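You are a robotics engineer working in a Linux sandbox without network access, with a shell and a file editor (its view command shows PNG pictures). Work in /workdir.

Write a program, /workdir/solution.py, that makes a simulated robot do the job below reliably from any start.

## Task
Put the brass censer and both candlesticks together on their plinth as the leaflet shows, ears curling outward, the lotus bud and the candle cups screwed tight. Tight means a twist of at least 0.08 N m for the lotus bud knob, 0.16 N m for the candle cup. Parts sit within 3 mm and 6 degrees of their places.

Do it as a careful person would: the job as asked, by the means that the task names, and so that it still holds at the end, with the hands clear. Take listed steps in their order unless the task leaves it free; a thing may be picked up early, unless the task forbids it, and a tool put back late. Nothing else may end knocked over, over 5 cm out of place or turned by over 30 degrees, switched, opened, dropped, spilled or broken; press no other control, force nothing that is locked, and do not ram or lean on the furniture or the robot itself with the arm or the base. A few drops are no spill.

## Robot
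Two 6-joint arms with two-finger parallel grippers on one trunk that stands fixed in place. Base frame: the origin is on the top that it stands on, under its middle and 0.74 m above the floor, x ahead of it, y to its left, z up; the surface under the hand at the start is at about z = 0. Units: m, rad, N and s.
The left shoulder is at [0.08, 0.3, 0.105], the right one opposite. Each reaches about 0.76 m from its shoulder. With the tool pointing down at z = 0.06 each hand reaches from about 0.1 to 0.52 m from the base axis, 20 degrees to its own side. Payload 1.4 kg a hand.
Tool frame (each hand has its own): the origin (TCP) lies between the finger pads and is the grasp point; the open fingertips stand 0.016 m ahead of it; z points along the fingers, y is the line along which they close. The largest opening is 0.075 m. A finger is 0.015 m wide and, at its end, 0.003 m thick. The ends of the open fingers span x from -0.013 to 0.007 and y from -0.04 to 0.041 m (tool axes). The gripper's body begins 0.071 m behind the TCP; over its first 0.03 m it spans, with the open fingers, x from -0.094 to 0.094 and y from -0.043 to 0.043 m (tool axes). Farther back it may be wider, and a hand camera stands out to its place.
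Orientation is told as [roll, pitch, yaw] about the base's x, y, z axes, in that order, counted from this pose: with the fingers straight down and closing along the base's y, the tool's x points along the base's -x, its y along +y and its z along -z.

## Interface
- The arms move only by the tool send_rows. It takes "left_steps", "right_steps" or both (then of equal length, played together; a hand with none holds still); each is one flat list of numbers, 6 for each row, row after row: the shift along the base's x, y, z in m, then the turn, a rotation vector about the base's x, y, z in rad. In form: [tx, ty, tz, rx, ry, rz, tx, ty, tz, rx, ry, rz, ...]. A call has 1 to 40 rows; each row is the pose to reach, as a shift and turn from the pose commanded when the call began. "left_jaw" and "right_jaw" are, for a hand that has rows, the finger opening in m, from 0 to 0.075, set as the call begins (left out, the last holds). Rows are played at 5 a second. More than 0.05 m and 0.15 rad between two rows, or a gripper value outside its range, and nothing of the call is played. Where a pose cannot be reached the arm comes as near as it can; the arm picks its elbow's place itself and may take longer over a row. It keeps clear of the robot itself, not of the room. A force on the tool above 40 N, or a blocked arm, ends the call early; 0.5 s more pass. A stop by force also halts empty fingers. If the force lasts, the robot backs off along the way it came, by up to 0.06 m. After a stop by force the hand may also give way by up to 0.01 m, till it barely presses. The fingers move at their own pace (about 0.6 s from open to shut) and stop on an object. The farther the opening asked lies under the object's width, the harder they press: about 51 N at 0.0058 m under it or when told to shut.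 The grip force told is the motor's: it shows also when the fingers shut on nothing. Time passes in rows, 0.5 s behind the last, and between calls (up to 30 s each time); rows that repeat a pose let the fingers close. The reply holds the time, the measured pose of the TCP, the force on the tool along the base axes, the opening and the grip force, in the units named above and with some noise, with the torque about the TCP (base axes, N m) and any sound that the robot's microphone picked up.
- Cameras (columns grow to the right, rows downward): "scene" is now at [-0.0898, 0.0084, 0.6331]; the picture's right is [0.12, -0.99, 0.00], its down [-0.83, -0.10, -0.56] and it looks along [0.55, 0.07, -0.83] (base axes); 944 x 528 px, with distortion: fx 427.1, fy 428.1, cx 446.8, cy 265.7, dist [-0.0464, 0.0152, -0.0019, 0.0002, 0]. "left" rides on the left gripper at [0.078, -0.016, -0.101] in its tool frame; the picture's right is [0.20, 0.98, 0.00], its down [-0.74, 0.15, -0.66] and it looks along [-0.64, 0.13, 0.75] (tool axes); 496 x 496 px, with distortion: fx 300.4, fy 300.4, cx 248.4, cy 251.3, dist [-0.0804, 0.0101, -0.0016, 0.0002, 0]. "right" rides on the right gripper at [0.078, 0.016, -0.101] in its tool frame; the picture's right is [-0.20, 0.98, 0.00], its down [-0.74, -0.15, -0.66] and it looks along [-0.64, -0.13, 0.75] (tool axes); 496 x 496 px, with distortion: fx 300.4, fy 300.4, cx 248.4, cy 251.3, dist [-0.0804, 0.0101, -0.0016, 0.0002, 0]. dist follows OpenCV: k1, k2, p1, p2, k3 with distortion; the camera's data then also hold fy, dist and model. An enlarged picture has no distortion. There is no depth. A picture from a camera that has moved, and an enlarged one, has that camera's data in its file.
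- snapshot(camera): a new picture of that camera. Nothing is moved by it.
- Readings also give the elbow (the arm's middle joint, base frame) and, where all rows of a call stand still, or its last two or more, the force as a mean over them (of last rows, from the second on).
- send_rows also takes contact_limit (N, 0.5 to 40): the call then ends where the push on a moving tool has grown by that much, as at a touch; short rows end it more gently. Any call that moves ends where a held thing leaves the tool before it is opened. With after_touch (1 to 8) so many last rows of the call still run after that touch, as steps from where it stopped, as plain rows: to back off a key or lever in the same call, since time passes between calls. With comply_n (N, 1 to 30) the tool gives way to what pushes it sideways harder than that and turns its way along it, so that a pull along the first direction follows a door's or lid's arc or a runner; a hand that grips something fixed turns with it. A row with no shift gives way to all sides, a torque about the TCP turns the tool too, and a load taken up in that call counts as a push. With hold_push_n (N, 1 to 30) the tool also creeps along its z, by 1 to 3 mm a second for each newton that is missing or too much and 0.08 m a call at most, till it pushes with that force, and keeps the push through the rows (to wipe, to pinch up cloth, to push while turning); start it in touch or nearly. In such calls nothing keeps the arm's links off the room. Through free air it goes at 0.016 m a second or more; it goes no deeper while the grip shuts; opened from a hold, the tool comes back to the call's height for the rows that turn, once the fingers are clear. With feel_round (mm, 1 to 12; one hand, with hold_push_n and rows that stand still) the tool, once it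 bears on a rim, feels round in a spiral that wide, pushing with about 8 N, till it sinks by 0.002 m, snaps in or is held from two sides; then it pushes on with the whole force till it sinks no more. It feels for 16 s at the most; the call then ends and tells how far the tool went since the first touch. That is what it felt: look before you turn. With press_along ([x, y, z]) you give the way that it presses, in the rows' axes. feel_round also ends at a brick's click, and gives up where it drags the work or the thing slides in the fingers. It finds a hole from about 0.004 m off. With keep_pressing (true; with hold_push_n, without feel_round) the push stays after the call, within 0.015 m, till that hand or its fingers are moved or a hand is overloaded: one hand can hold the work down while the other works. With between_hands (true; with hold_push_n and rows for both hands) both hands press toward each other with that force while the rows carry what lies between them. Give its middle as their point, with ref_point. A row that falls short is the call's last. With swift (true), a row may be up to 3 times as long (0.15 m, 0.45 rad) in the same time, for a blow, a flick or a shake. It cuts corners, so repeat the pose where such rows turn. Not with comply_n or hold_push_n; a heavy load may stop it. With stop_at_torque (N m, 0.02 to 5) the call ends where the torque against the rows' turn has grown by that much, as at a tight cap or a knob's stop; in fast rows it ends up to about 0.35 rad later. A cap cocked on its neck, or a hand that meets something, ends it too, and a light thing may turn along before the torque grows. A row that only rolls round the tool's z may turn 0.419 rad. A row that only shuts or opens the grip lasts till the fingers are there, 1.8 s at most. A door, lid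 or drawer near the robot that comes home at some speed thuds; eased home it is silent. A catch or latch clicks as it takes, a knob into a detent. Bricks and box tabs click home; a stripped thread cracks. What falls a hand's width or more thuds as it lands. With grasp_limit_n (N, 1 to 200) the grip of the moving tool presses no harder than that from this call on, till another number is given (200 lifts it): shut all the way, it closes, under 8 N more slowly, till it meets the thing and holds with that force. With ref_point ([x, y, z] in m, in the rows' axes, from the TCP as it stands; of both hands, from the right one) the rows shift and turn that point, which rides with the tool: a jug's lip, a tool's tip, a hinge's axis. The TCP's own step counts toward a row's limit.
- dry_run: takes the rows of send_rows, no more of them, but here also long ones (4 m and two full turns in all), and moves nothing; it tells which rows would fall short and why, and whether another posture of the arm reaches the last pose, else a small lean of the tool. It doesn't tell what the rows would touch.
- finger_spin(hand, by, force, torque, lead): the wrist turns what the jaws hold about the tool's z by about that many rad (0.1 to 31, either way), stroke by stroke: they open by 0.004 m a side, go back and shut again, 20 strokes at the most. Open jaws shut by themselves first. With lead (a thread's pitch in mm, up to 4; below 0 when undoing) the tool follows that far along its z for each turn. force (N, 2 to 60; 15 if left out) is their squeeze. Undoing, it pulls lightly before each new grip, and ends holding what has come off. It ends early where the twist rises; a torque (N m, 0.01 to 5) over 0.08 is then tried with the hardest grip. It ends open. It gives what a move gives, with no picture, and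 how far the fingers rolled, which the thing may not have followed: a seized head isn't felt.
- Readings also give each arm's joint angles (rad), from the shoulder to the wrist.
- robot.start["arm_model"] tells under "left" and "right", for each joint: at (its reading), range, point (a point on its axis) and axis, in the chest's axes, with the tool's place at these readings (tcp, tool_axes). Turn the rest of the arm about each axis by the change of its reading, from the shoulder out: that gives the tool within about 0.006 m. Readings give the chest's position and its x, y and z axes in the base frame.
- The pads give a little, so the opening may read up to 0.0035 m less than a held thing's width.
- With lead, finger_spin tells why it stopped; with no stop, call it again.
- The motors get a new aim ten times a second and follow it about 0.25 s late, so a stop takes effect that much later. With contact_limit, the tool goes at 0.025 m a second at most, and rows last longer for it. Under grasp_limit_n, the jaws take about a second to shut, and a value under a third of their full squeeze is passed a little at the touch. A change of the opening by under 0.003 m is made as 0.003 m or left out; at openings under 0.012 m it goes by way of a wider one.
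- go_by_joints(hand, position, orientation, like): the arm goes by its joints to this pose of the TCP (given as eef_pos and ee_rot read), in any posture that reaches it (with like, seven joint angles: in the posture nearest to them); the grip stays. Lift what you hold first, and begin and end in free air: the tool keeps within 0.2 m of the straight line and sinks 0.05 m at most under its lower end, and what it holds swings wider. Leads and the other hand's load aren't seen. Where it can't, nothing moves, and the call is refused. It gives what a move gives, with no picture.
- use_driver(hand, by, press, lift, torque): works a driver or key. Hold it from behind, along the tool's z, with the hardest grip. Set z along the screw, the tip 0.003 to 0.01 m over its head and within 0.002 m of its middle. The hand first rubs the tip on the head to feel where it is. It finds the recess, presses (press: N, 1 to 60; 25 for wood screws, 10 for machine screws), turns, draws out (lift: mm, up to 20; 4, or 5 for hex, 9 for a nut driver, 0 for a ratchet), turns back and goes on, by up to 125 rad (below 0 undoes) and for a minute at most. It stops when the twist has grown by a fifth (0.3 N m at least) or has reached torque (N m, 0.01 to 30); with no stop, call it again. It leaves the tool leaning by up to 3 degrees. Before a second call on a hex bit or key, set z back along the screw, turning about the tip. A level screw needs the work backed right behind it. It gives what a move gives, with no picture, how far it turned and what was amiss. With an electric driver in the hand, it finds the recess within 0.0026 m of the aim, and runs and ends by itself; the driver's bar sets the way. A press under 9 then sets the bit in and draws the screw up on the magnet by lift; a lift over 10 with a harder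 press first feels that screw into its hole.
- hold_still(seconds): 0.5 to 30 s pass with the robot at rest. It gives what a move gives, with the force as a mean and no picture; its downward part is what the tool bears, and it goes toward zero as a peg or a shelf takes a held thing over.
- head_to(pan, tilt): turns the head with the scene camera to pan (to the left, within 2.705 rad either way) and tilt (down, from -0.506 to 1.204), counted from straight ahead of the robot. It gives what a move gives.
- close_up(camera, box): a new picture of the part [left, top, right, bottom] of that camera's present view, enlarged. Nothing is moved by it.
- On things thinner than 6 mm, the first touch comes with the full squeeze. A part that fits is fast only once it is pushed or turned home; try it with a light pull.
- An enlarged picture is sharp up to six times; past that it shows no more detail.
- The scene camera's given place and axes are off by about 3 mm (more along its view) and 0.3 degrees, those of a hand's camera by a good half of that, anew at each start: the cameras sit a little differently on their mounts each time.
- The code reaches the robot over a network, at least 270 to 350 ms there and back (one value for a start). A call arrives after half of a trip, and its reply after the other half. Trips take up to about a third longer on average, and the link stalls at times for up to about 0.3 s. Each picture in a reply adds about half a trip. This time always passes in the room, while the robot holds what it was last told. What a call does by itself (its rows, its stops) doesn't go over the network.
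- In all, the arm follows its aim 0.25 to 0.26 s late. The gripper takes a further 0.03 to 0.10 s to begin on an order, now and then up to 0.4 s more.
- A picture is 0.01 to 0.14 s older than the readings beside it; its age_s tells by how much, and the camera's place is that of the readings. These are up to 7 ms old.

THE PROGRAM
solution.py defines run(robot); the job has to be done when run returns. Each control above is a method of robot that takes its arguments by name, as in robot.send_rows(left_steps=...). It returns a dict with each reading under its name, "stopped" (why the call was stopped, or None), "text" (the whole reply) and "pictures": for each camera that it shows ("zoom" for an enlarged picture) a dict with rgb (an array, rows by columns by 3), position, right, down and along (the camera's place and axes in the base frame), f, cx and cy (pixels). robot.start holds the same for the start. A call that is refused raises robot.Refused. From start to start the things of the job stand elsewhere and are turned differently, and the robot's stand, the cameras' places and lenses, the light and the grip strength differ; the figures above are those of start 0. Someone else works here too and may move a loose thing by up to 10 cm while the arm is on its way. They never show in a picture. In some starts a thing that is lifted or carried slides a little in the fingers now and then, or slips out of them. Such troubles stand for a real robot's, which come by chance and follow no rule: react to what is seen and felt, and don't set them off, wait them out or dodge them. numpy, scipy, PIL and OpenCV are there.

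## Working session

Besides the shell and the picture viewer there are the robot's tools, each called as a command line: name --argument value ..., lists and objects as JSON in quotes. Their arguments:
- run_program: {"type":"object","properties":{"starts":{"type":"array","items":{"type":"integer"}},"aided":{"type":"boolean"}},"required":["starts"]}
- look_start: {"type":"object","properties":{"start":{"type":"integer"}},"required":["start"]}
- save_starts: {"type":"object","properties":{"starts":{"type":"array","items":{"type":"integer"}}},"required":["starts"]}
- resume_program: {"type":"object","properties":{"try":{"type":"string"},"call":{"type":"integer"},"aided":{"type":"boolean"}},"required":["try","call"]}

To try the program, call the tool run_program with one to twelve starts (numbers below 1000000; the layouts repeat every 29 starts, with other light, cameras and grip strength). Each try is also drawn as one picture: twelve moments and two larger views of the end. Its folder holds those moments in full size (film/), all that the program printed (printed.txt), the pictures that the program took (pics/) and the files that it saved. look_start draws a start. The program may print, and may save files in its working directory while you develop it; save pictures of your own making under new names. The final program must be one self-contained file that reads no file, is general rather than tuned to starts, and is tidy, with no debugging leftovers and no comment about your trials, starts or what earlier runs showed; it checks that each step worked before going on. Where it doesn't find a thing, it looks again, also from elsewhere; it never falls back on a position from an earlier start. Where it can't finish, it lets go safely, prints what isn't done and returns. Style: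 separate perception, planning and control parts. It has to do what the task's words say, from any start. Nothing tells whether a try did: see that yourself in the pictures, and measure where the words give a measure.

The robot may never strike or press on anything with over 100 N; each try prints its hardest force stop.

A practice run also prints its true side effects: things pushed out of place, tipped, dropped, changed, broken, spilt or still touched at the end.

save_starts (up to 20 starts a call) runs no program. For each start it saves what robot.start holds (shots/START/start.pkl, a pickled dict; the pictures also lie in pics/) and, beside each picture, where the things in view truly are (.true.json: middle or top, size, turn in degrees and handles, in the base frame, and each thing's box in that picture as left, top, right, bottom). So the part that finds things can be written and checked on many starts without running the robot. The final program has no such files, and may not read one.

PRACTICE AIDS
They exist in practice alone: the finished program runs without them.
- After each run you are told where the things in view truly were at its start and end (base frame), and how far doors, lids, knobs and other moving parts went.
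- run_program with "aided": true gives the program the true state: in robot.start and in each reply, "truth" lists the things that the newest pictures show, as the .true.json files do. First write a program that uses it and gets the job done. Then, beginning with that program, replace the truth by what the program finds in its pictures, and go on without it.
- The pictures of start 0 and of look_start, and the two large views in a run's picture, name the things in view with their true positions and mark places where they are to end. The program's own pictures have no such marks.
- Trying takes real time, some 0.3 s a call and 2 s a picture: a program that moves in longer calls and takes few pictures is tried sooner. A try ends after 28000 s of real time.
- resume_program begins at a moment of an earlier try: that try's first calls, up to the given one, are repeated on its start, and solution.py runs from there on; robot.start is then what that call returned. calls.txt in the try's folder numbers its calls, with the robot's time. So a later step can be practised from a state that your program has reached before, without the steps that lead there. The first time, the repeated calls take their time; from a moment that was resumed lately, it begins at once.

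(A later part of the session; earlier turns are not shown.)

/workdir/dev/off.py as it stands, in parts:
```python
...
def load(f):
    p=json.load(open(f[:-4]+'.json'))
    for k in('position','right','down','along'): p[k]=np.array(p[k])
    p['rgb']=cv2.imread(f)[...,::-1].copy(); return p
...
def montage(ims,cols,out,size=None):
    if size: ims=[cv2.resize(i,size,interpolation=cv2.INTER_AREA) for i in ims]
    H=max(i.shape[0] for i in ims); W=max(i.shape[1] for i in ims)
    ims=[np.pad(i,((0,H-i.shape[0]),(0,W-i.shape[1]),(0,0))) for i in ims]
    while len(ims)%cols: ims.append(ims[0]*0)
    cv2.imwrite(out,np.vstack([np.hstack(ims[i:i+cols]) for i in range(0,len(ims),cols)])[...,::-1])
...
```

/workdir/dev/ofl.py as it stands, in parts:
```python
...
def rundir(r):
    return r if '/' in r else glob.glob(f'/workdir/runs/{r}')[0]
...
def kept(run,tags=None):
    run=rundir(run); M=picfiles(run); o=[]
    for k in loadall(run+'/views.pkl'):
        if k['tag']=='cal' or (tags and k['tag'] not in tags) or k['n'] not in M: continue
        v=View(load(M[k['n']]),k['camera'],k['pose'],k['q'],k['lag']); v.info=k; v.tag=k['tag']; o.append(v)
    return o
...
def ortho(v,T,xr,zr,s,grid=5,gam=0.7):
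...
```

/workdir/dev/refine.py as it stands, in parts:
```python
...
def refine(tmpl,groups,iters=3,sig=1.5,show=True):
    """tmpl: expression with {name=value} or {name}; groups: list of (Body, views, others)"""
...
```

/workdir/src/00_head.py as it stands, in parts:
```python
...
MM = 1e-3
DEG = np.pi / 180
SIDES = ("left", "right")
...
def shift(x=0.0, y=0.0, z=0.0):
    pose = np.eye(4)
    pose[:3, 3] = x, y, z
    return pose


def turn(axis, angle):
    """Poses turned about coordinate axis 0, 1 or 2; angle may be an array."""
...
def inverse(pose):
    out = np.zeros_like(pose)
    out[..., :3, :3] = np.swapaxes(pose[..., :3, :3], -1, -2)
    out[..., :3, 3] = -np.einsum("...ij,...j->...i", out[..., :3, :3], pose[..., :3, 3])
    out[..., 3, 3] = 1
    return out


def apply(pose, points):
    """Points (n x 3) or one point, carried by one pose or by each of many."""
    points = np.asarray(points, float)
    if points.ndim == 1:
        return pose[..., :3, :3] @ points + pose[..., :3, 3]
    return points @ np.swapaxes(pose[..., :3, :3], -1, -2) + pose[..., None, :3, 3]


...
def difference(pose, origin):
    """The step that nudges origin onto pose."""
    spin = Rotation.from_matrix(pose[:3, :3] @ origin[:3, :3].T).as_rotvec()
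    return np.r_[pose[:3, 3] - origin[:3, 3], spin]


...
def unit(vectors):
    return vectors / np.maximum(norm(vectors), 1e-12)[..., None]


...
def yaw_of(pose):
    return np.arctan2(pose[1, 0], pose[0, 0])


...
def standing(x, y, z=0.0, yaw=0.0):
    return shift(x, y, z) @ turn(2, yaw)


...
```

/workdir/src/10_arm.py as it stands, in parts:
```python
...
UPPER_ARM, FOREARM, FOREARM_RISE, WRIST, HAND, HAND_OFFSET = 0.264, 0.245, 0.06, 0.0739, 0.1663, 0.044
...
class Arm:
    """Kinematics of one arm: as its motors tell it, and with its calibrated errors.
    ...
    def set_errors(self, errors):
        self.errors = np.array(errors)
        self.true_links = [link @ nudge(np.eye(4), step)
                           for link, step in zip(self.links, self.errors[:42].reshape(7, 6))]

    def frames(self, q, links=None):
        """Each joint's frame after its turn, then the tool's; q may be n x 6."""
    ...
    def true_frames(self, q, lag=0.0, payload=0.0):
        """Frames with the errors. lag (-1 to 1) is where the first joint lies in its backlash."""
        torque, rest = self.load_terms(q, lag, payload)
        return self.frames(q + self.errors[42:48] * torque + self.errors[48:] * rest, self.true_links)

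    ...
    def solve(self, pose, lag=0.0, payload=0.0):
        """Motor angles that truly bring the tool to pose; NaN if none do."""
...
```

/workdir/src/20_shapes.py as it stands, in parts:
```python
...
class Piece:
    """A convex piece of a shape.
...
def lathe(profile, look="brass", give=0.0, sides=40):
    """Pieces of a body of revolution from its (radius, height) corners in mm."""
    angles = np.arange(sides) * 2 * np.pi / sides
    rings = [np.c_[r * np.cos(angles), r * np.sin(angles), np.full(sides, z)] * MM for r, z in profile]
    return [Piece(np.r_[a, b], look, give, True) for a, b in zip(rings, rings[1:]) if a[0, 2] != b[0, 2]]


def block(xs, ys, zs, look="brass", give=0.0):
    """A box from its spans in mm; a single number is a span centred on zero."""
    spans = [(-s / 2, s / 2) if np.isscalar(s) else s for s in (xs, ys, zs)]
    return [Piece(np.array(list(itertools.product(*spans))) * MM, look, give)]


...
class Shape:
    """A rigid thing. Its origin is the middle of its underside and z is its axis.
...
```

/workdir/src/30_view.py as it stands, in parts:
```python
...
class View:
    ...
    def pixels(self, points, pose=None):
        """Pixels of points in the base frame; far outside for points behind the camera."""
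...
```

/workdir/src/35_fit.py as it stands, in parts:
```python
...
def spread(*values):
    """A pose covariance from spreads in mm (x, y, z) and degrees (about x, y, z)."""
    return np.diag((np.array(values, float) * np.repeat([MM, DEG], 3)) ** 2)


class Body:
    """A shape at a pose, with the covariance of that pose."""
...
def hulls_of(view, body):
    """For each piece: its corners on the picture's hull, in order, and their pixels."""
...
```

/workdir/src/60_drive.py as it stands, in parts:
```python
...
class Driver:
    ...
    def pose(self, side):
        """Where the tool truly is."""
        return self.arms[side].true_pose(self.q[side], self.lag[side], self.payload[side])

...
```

View /tmp/a.png

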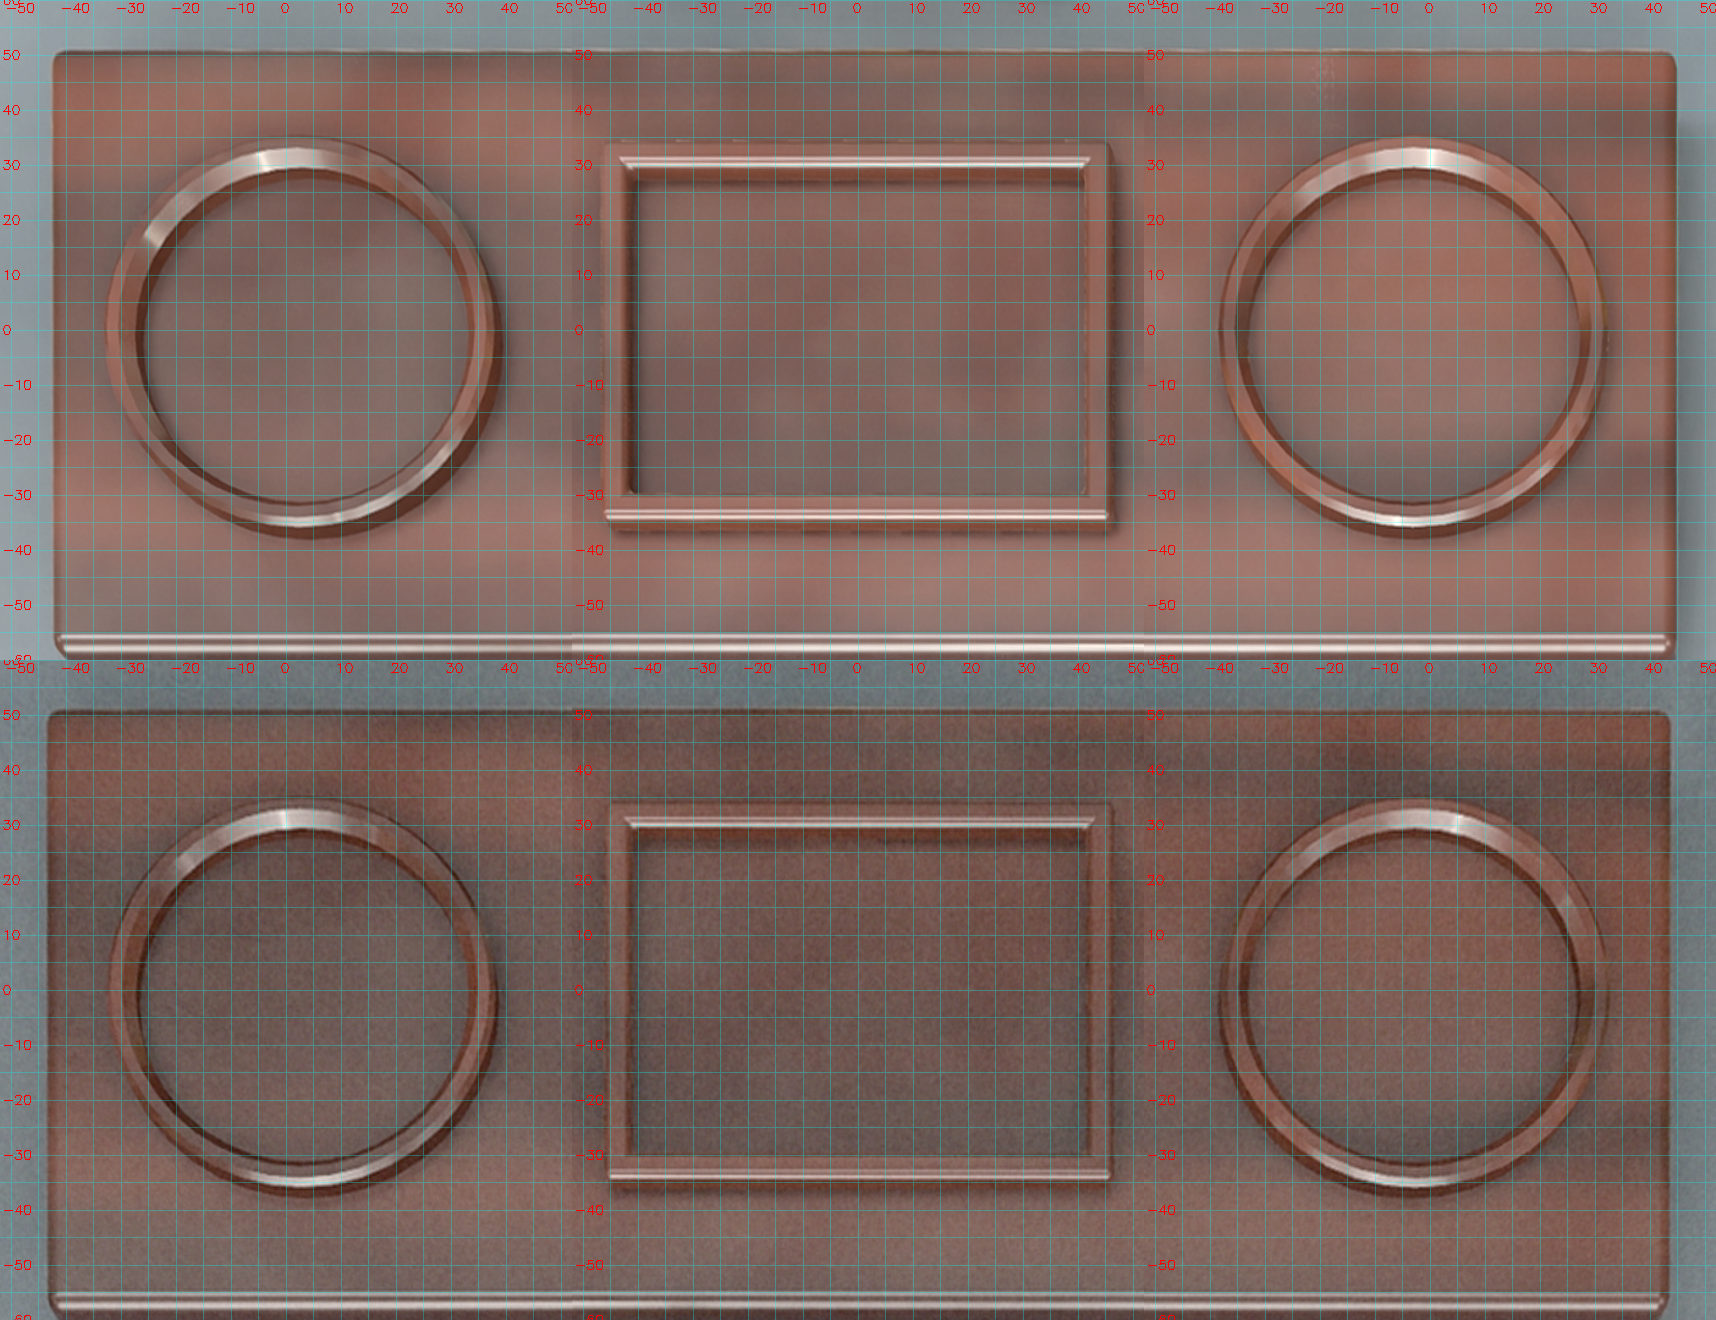

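```bash
cd /workdir && cat > /tmp/r.py <<'EOF'
exec(open('/workdir/dev/refine.py').read())
g=[]
for r in('007_start4','007_start9'):
    V=kept(r,['altar plinth']); t=V[0].info['truth']
    g.append((Body(PLINTH,standing(*t['centre'][:2],0.0007,np.radians(t['yaw'])),spread(3,3,.1,.1,.1,1)),V))
ims=refine("[Piece(np.concatenate([b[0].corners for b in (block(360,110-2*{r=2.5},({z0=6}+{r},{z1=20}-{r})),block(360-2*{r},110,({z0}+{r},{z1}-{r})),block(360-2*{r},110-2*{r},({z0},{z1})),block(360-0.85*{r},110-0.85*{r},({z0}+0.42*{r},{z1}-0.42*{r})))]),'wood')]",g,4,3)
out=[]
for b,V in g:
    print(b.pose[:3,3],np.degrees(yaw_of(b.pose)))
    for v,x in zip(V[1:],(-132,0,132)):
        out.append(ortho(v,b.pose@shift(x*MM,0,0.025)@turn(0,-np.pi/2),(-52,52),(-60,60),5.5,5))
montage(out[:3],3,'/tmp/a.png')
EOF
time python3 /tmp/r.py
```

```text
rms 0.24 r=2.0(0.2) z0=6.3(0.3) z1=19.1(0.3)
[Piece(np.concatenate([b[0].corners for b in (block(360,110-2*2,(6.3+2,19.1-2)),block(360-2*2,110,(6.3+2,19.1-2)),block(360-2*2,110-2*2,(6.3,19.1)),block(360-0.85*2,110-0.85*2,(6.3+0.42*2,19.1-0.42*2)))]),'wood')]
[np.float64(0.7), np.float64(0.7)]
[0.3122 0.1672 0.0007] -88.26120810452387
[ 0.2742 -0.0014  0.0007] -89.93567482703064
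real	0m1.385s
user	0m1.734s
sys	0m0.132s
```

View /tmp/a.png

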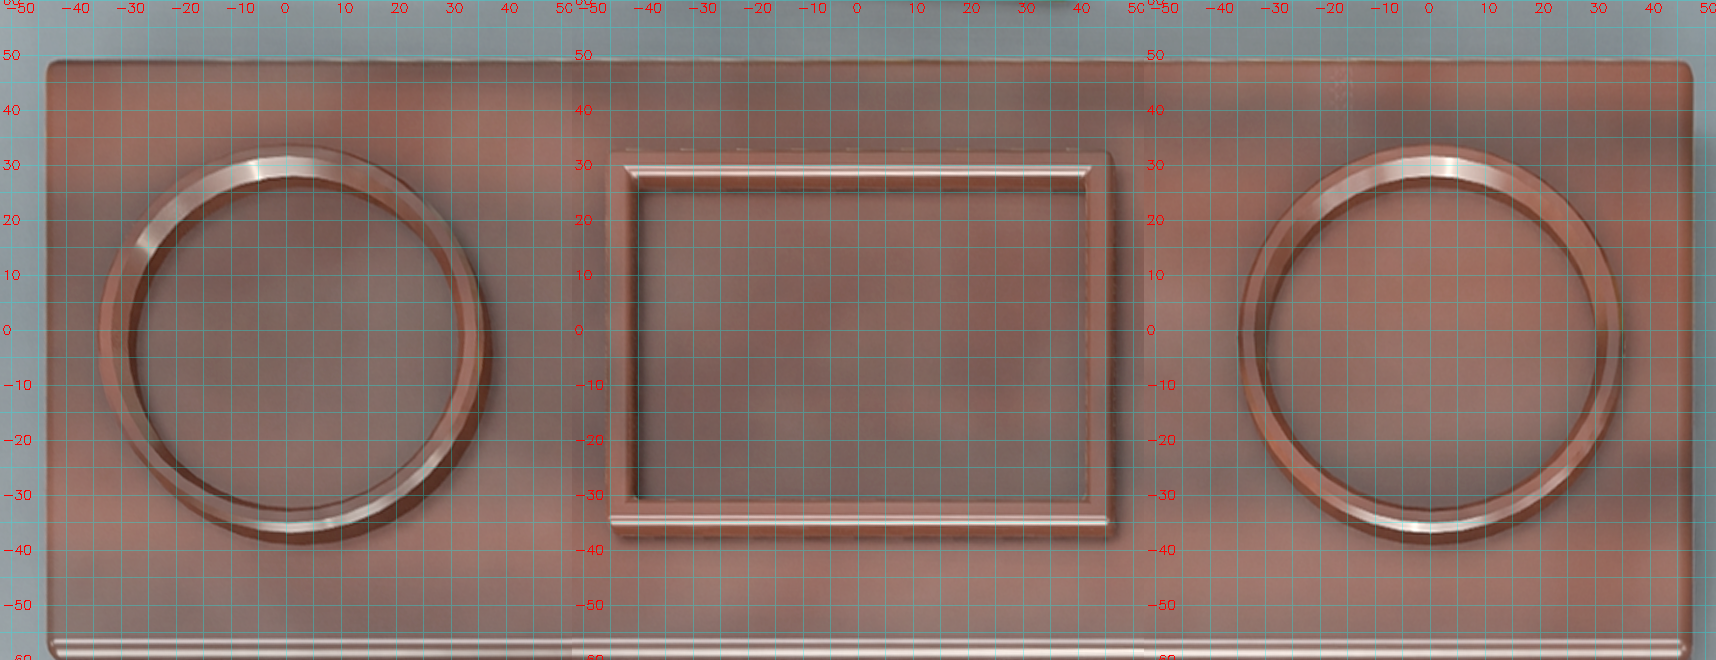

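```bash
cd /workdir && cat > /tmp/r.py <<'EOF'
exec(open('/workdir/dev/refine.py').read())
V=kept('007_start4',['grip'])+kept('007_start9',['grip'])
for i,v in enumerate(V[:16]):
    e=apply(inverse(v.info['tool']),v.pose[:3,3]); print(i,v.camera,v.size,e.round(3),v.info['width'])
out=[]
for i,y in((0,-0.02),(2,-0.02)):
    v=V[i]; T=v.info['tool']@shift(0,0,0)
    if i==0: out.append(ortho(v,T@shift(0,0,0),(-130,130),(-200,40),3.6,10))
    else: out.append(cv2.resize(v.rgb[:,150:750],(936,864)))
montage(out,2,'/tmp/a.png')
EOF
time python3 /tmp/r.py
```

```text
0 right [496 496] [ 0.043 -0.357 -0.033] 0.0752
1 right [496 496] [ 0.043 -0.357 -0.033] 0.0752
2 scene [944 523] [ 0.127 -0.053 -0.543] 0.0752
3 left [496 496] [ 0.077 -0.016 -0.101] 0.0752
4 right [496 496] [ 0.043 -0.356 -0.033] 0.0
5 right [496 496] [ 0.043 -0.356 -0.033] 0.0
6 scene [944 523] [ 0.126 -0.053 -0.543] 0.0
7 left [496 496] [ 0.077 -0.016 -0.101] 0.0
8 right [496 496] [-0.238 -0.125  0.234] 0.03
9 right [496 496] [-0.238 -0.125  0.234] 0.03
10 scene [944 523] [-0.233 -0.388 -0.304] 0.03
11 left [496 496] [ 0.077 -0.016 -0.101] 0.03
12 right [496 496] [-0.238 -0.123  0.235] 0.0752
13 right [496 496] [-0.238 -0.123  0.235] 0.0752
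14 scene [944 523] [-0.235 -0.388 -0.302] 0.0752
15 left [496 496] [ 0.077 -0.016 -0.101] 0.0752
real	0m1.019s
user	0m1.075s
sys	0m0.190s
```

View /tmp/a.png

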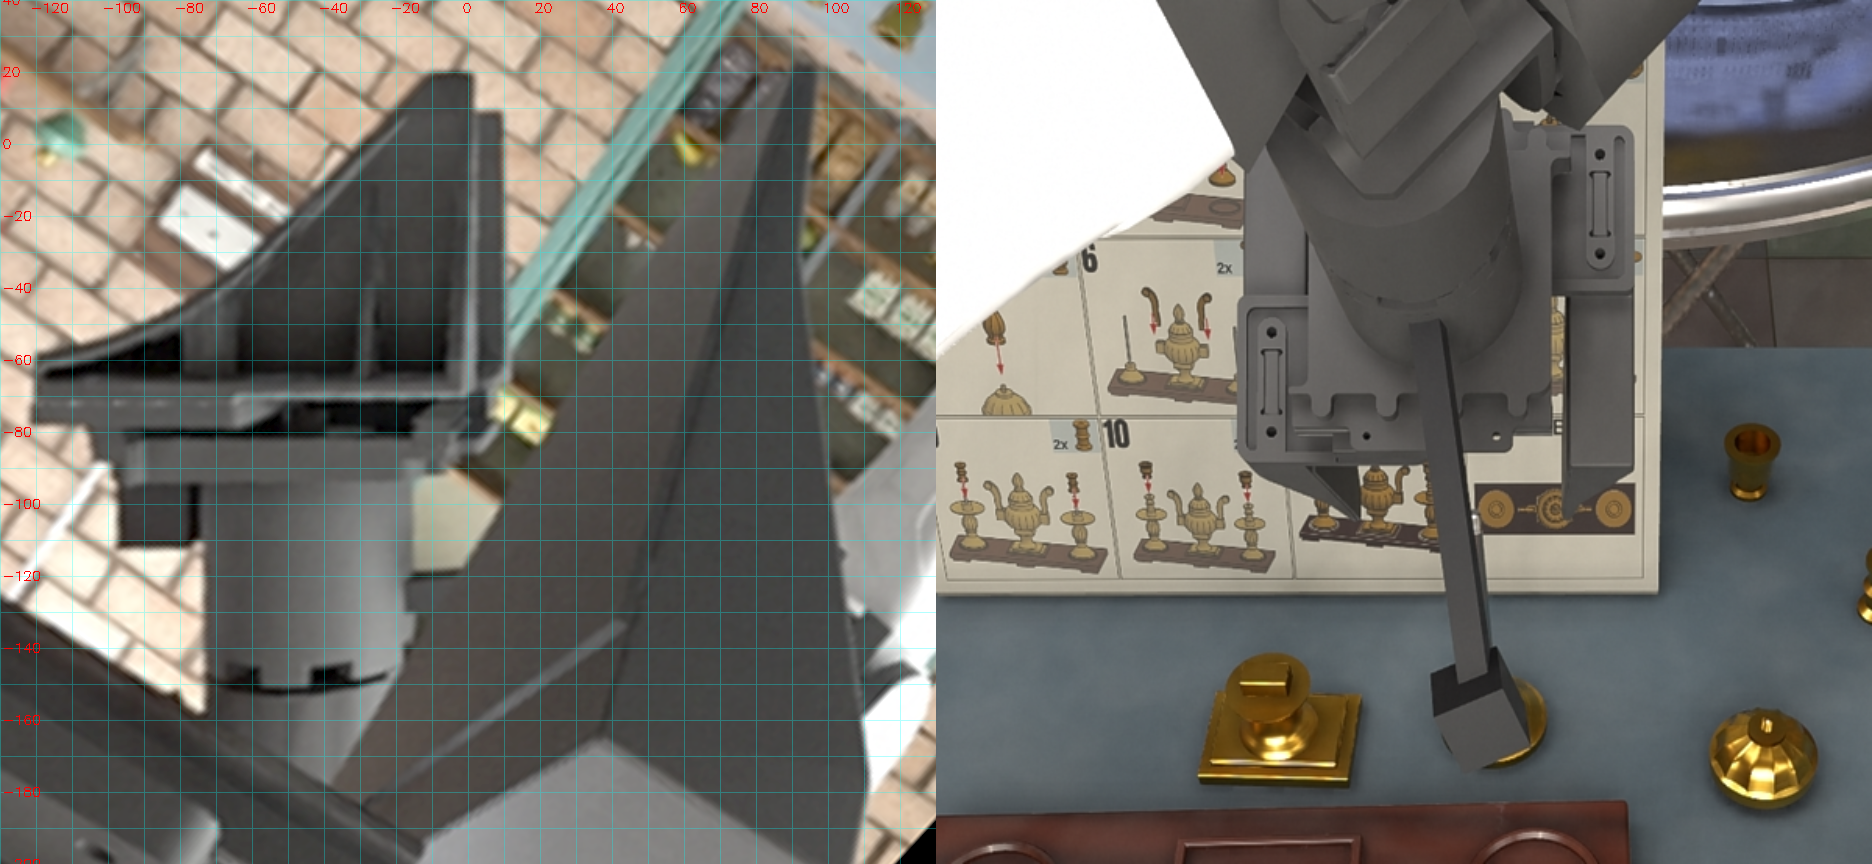

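```bash
cd /workdir && cat > src/22_hand.py <<'EOF'
def solid(*layers):
    """A convex grey piece from layers of (z, x span, y span) in mm."""
    return [Piece(np.array([(x, y, z) for z, xs, ys in layers for x in xs for y in ys]) * MM, "robot", None)]


def strut(start, end, width):
    """A square bar between two points in mm."""
    along = unit(np.subtract(end, start))
    across = unit(np.cross(along, [0.1, 1, 0.1]))
    spokes = np.array([across, np.cross(along, across)]) * width / 2
    corners = [tip + a * spokes[0] + b * spokes[1] for tip in (start, end) for a in (-1, 1) for b in (-1, 1)]
    return [Piece(np.array(corners) * MM, "robot", None)]


def finger(sign):
    """One finger in the tool's frame with the jaws shut."""
    def out(thickness):
        return 0, sign * thickness
    pieces = (solid((15, (-6, 6.5), out(3)), (-20, (-35, 6.5), out(14)))
              + solid((-20, (-35, 6.5), out(14)), (-42, (-60, 6.5), out(21)))
              + solid((-42, (-60, 6.5), out(21)), (-57, (-98, 6.5), out(27)), (-66, (-98, 6.5), out(27))))
    return Shape("finger", pieces)


def palm(sign):
    """The gripper's body, with the camera on its bracket, in the tool's frame."""
    lens = np.array([78, -16 * sign, -101])
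    back = lens + 12 * np.array([0.64, -0.13 * sign, -0.75])
    motor = lathe([(30, -200), (30, -95)], "robot", None, 12)[0]
    motor.corners[:, 0] -= HAND_OFFSET
    return Shape("palm", solid((-60, (-100, 7), (-43, 43)), (-95, (-95, 3), (-43, 43))) + [motor]
                 + strut(lens, 2 * back - lens, 24) + strut(back, np.array([-20, 0, -125]), 10))


FINGERS = {sign: finger(sign) for sign in (-1, 1)}
PALMS = {"left": palm(1), "right": palm(-1)}
LIMBS = ((0, Shape("shoulder", strut([10, 0, -100], [10, 0, 40], 85))),
         (1, Shape("upper arm", strut([0, 0, -30], [0, 0, 295], 75))),
         (2, Shape("forearm", strut([-20, 0, -20], [-60, 0, 60], 90) + strut([-60, 0, 30], [-60, 0, 275], 62))),
         (3, Shape("wrist", strut([0, 0, -32], [0, 0, 105], 70))))


def robot_bodies(side, frames, width):
    """The bodies of one arm at these joint frames and jaw opening."""
    return ([Body(FINGERS[sign], frames[6] @ shift(y=sign * width / 2)) for sign in (-1, 1)]
            + [Body(PALMS[side], frames[6])] + [Body(shape, frames[joint]) for joint, shape in LIMBS])


EOF
cat >> dev/ofl.py <<'EOF'
def wire(v,bodies,im=None,col=(0,255,0)):
    im=np.ascontiguousarray((255*(v.rgb/255.)**0.7).astype(np.uint8)) if im is None else im
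    for b in bodies:
        for o,P in hulls_of(v,b):
            if len(P)>2: cv2.polylines(im,[np.round(P*16).astype(np.int32)],True,col,1,cv2.LINE_AA,4)
    return im
def calibrated(run):
    c=pickle.load(open(rundir(run)+'/cal.pkl','rb')); A={s:Arm(s) for s in SIDES}
    for s in SIDES: A[s].set_errors(c['errors'][s])
    return A
EOF
cat > /tmp/r.py <<'EOF'
exec(open('/workdir/dev/refine.py').read())
V=kept('007_start4',['grip']); A=calibrated('007_start4')['left']
out=[]
for i in(2,10,8,13,3,7,11,12):
    v=V[i]; T=v.info['tool']; q=A.solve(T); B=robot_bodies('left',A.true_frames(q),v.info['width'])
    im=wire(v,B if v.camera!='left' else B[:2]); out.append(im)
out=[np.hstack([np.pad(o,((0,27),(0,0),(0,0))) for o in out[2:4]])[:,:944],out[0],out[1],np.hstack([np.pad(o,((0,27),(0,0),(0,0))) for o in (out[4],out[6])])[:,:944]]
montage(out,2,'/tmp/a.png')
EOF
time python3 /tmp/r.py
```

```text
real	0m0.604s
user	0m0.736s
sys	0m0.068s
```

View /tmp/a.png

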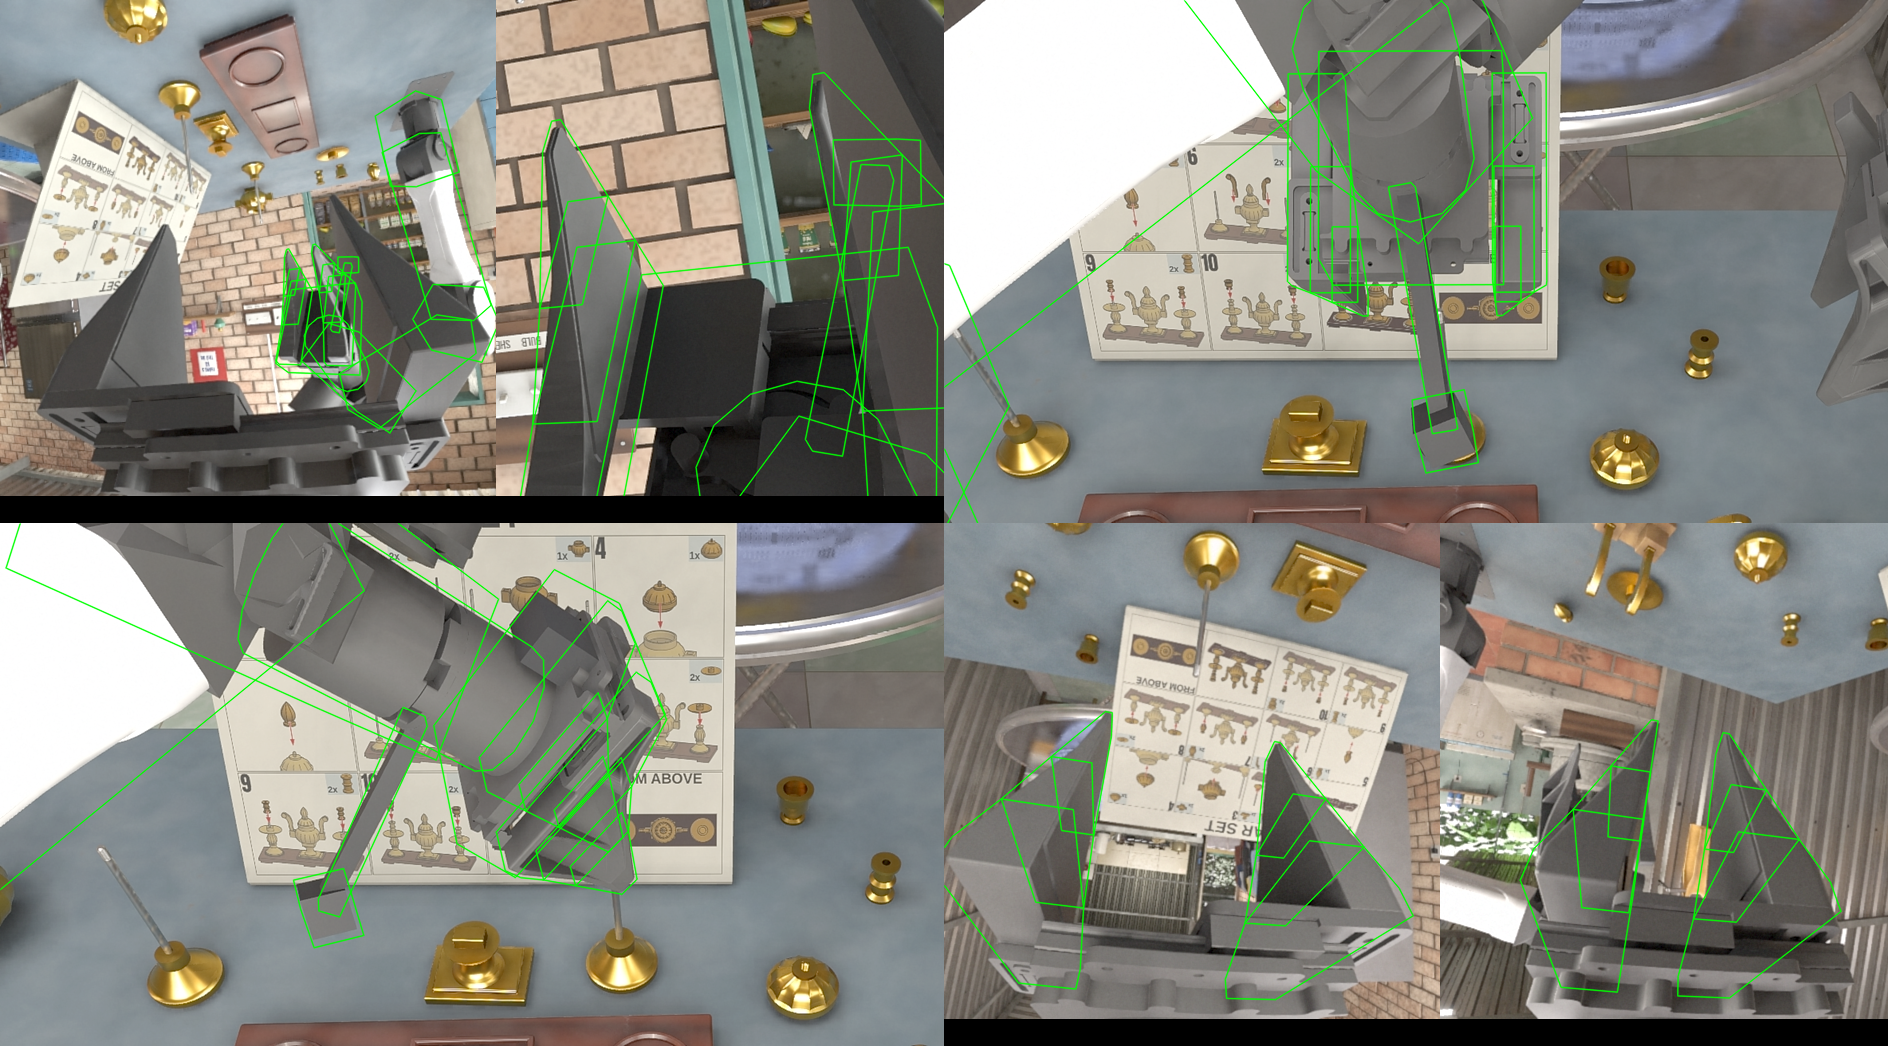

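```bash
cd /workdir && cat > /tmp/r.py <<'EOF'
exec(open('/workdir/dev/refine.py').read())
out=[]
for r in('007_start4','007_start9'):
    A=calibrated(r); V=[v for v in kept(r,['grip','wide']) if v.size[0]==496 and v.distortion.any()]
    for s in SIDES:
        print(r,s,(A[s].errors[:42].reshape(7,6)/np.repeat([MM,DEG],3)).round(2)[4:])
        W=[v for v in V if v.camera==s and v.tag=='wide']
        im=np.median([v.rgb for v in W],0).astype(np.uint8); v=W[0]; v.rgb=im
        fr=A[s].true_frames(v.q,v.lag); tool=fr[6]; tool2=fr[5]@A[s].links[6]
        print(len(W),(difference(inverse(tool)@tool2,np.eye(4))/np.repeat([MM,DEG],3)).round(2))
        for sg in(-1,1):
            c=v.pixels(apply(tool,[[0,sg*0.0375,0.005]]))[0]; S=6; lo=c-30
            big=cv2.warpAffine(im,np.array([[S,0,-lo[0]*S],[0,S,-lo[1]*S]]),(360,360),flags=cv2.INTER_CUBIC)
            for T,col in((tool,(255,0,0)),(tool2,(0,255,0))):
                for o,P in hulls_of(v,Body(FINGERS[sg],T@shift(y=sg*0.0375)))[:1]: cv2.polylines(big,[np.round((P-lo)*S*16).astype(np.int32)],True,col,1,cv2.LINE_AA,4)
            out.append(big)
montage(out,4,'/tmp/a.png')
EOF
time python3 /tmp/r.py
```

```text
007_start4 left [[ 0.12  0.12  0.15 -0.33  0.04 -0.06]
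 [ 0.12  0.41  0.03 -0.01 -0.01  2.67]
 [-0.96  0.35  0.22 -0.01  0.09  0.55]]
8 [ 0.95 -0.35 -0.22  0.01 -0.09 -0.55]
007_start4 right [[-0.23  0.06 -0.13  2.7   0.1   0.08]
 [-0.23  0.07  0.    0.07 -0.03  4.39]
 [ 1.23  2.03  0.   -0.2  -0.07  0.76]]
4 [-1.26 -2.01 -0.01  0.2   0.07 -0.76]
007_start9 left [[-0.03  0.04 -0.03  2.27 -0.03 -0.06]
 [-0.03  0.17 -0.26  0.06  0.1  -0.53]
 [ 2.26  0.4  -2.12 -0.05 -0.12 -0.15]]
8 [-2.25 -0.41  2.13  0.05  0.12  0.15]
007_start9 right [[-0.11  0.03  0.18  0.42  0.    0.06]
 [-0.11 -0.17  0.07  0.01 -0.06  1.06]
 [-1.37 -0.25  0.58  0.15 -0.32  0.25]]
8 [ 1.37  0.25 -0.59 -0.15  0.32 -0.25]
real	0m1.086s
user	0m1.193s
sys	0m0.087s
```

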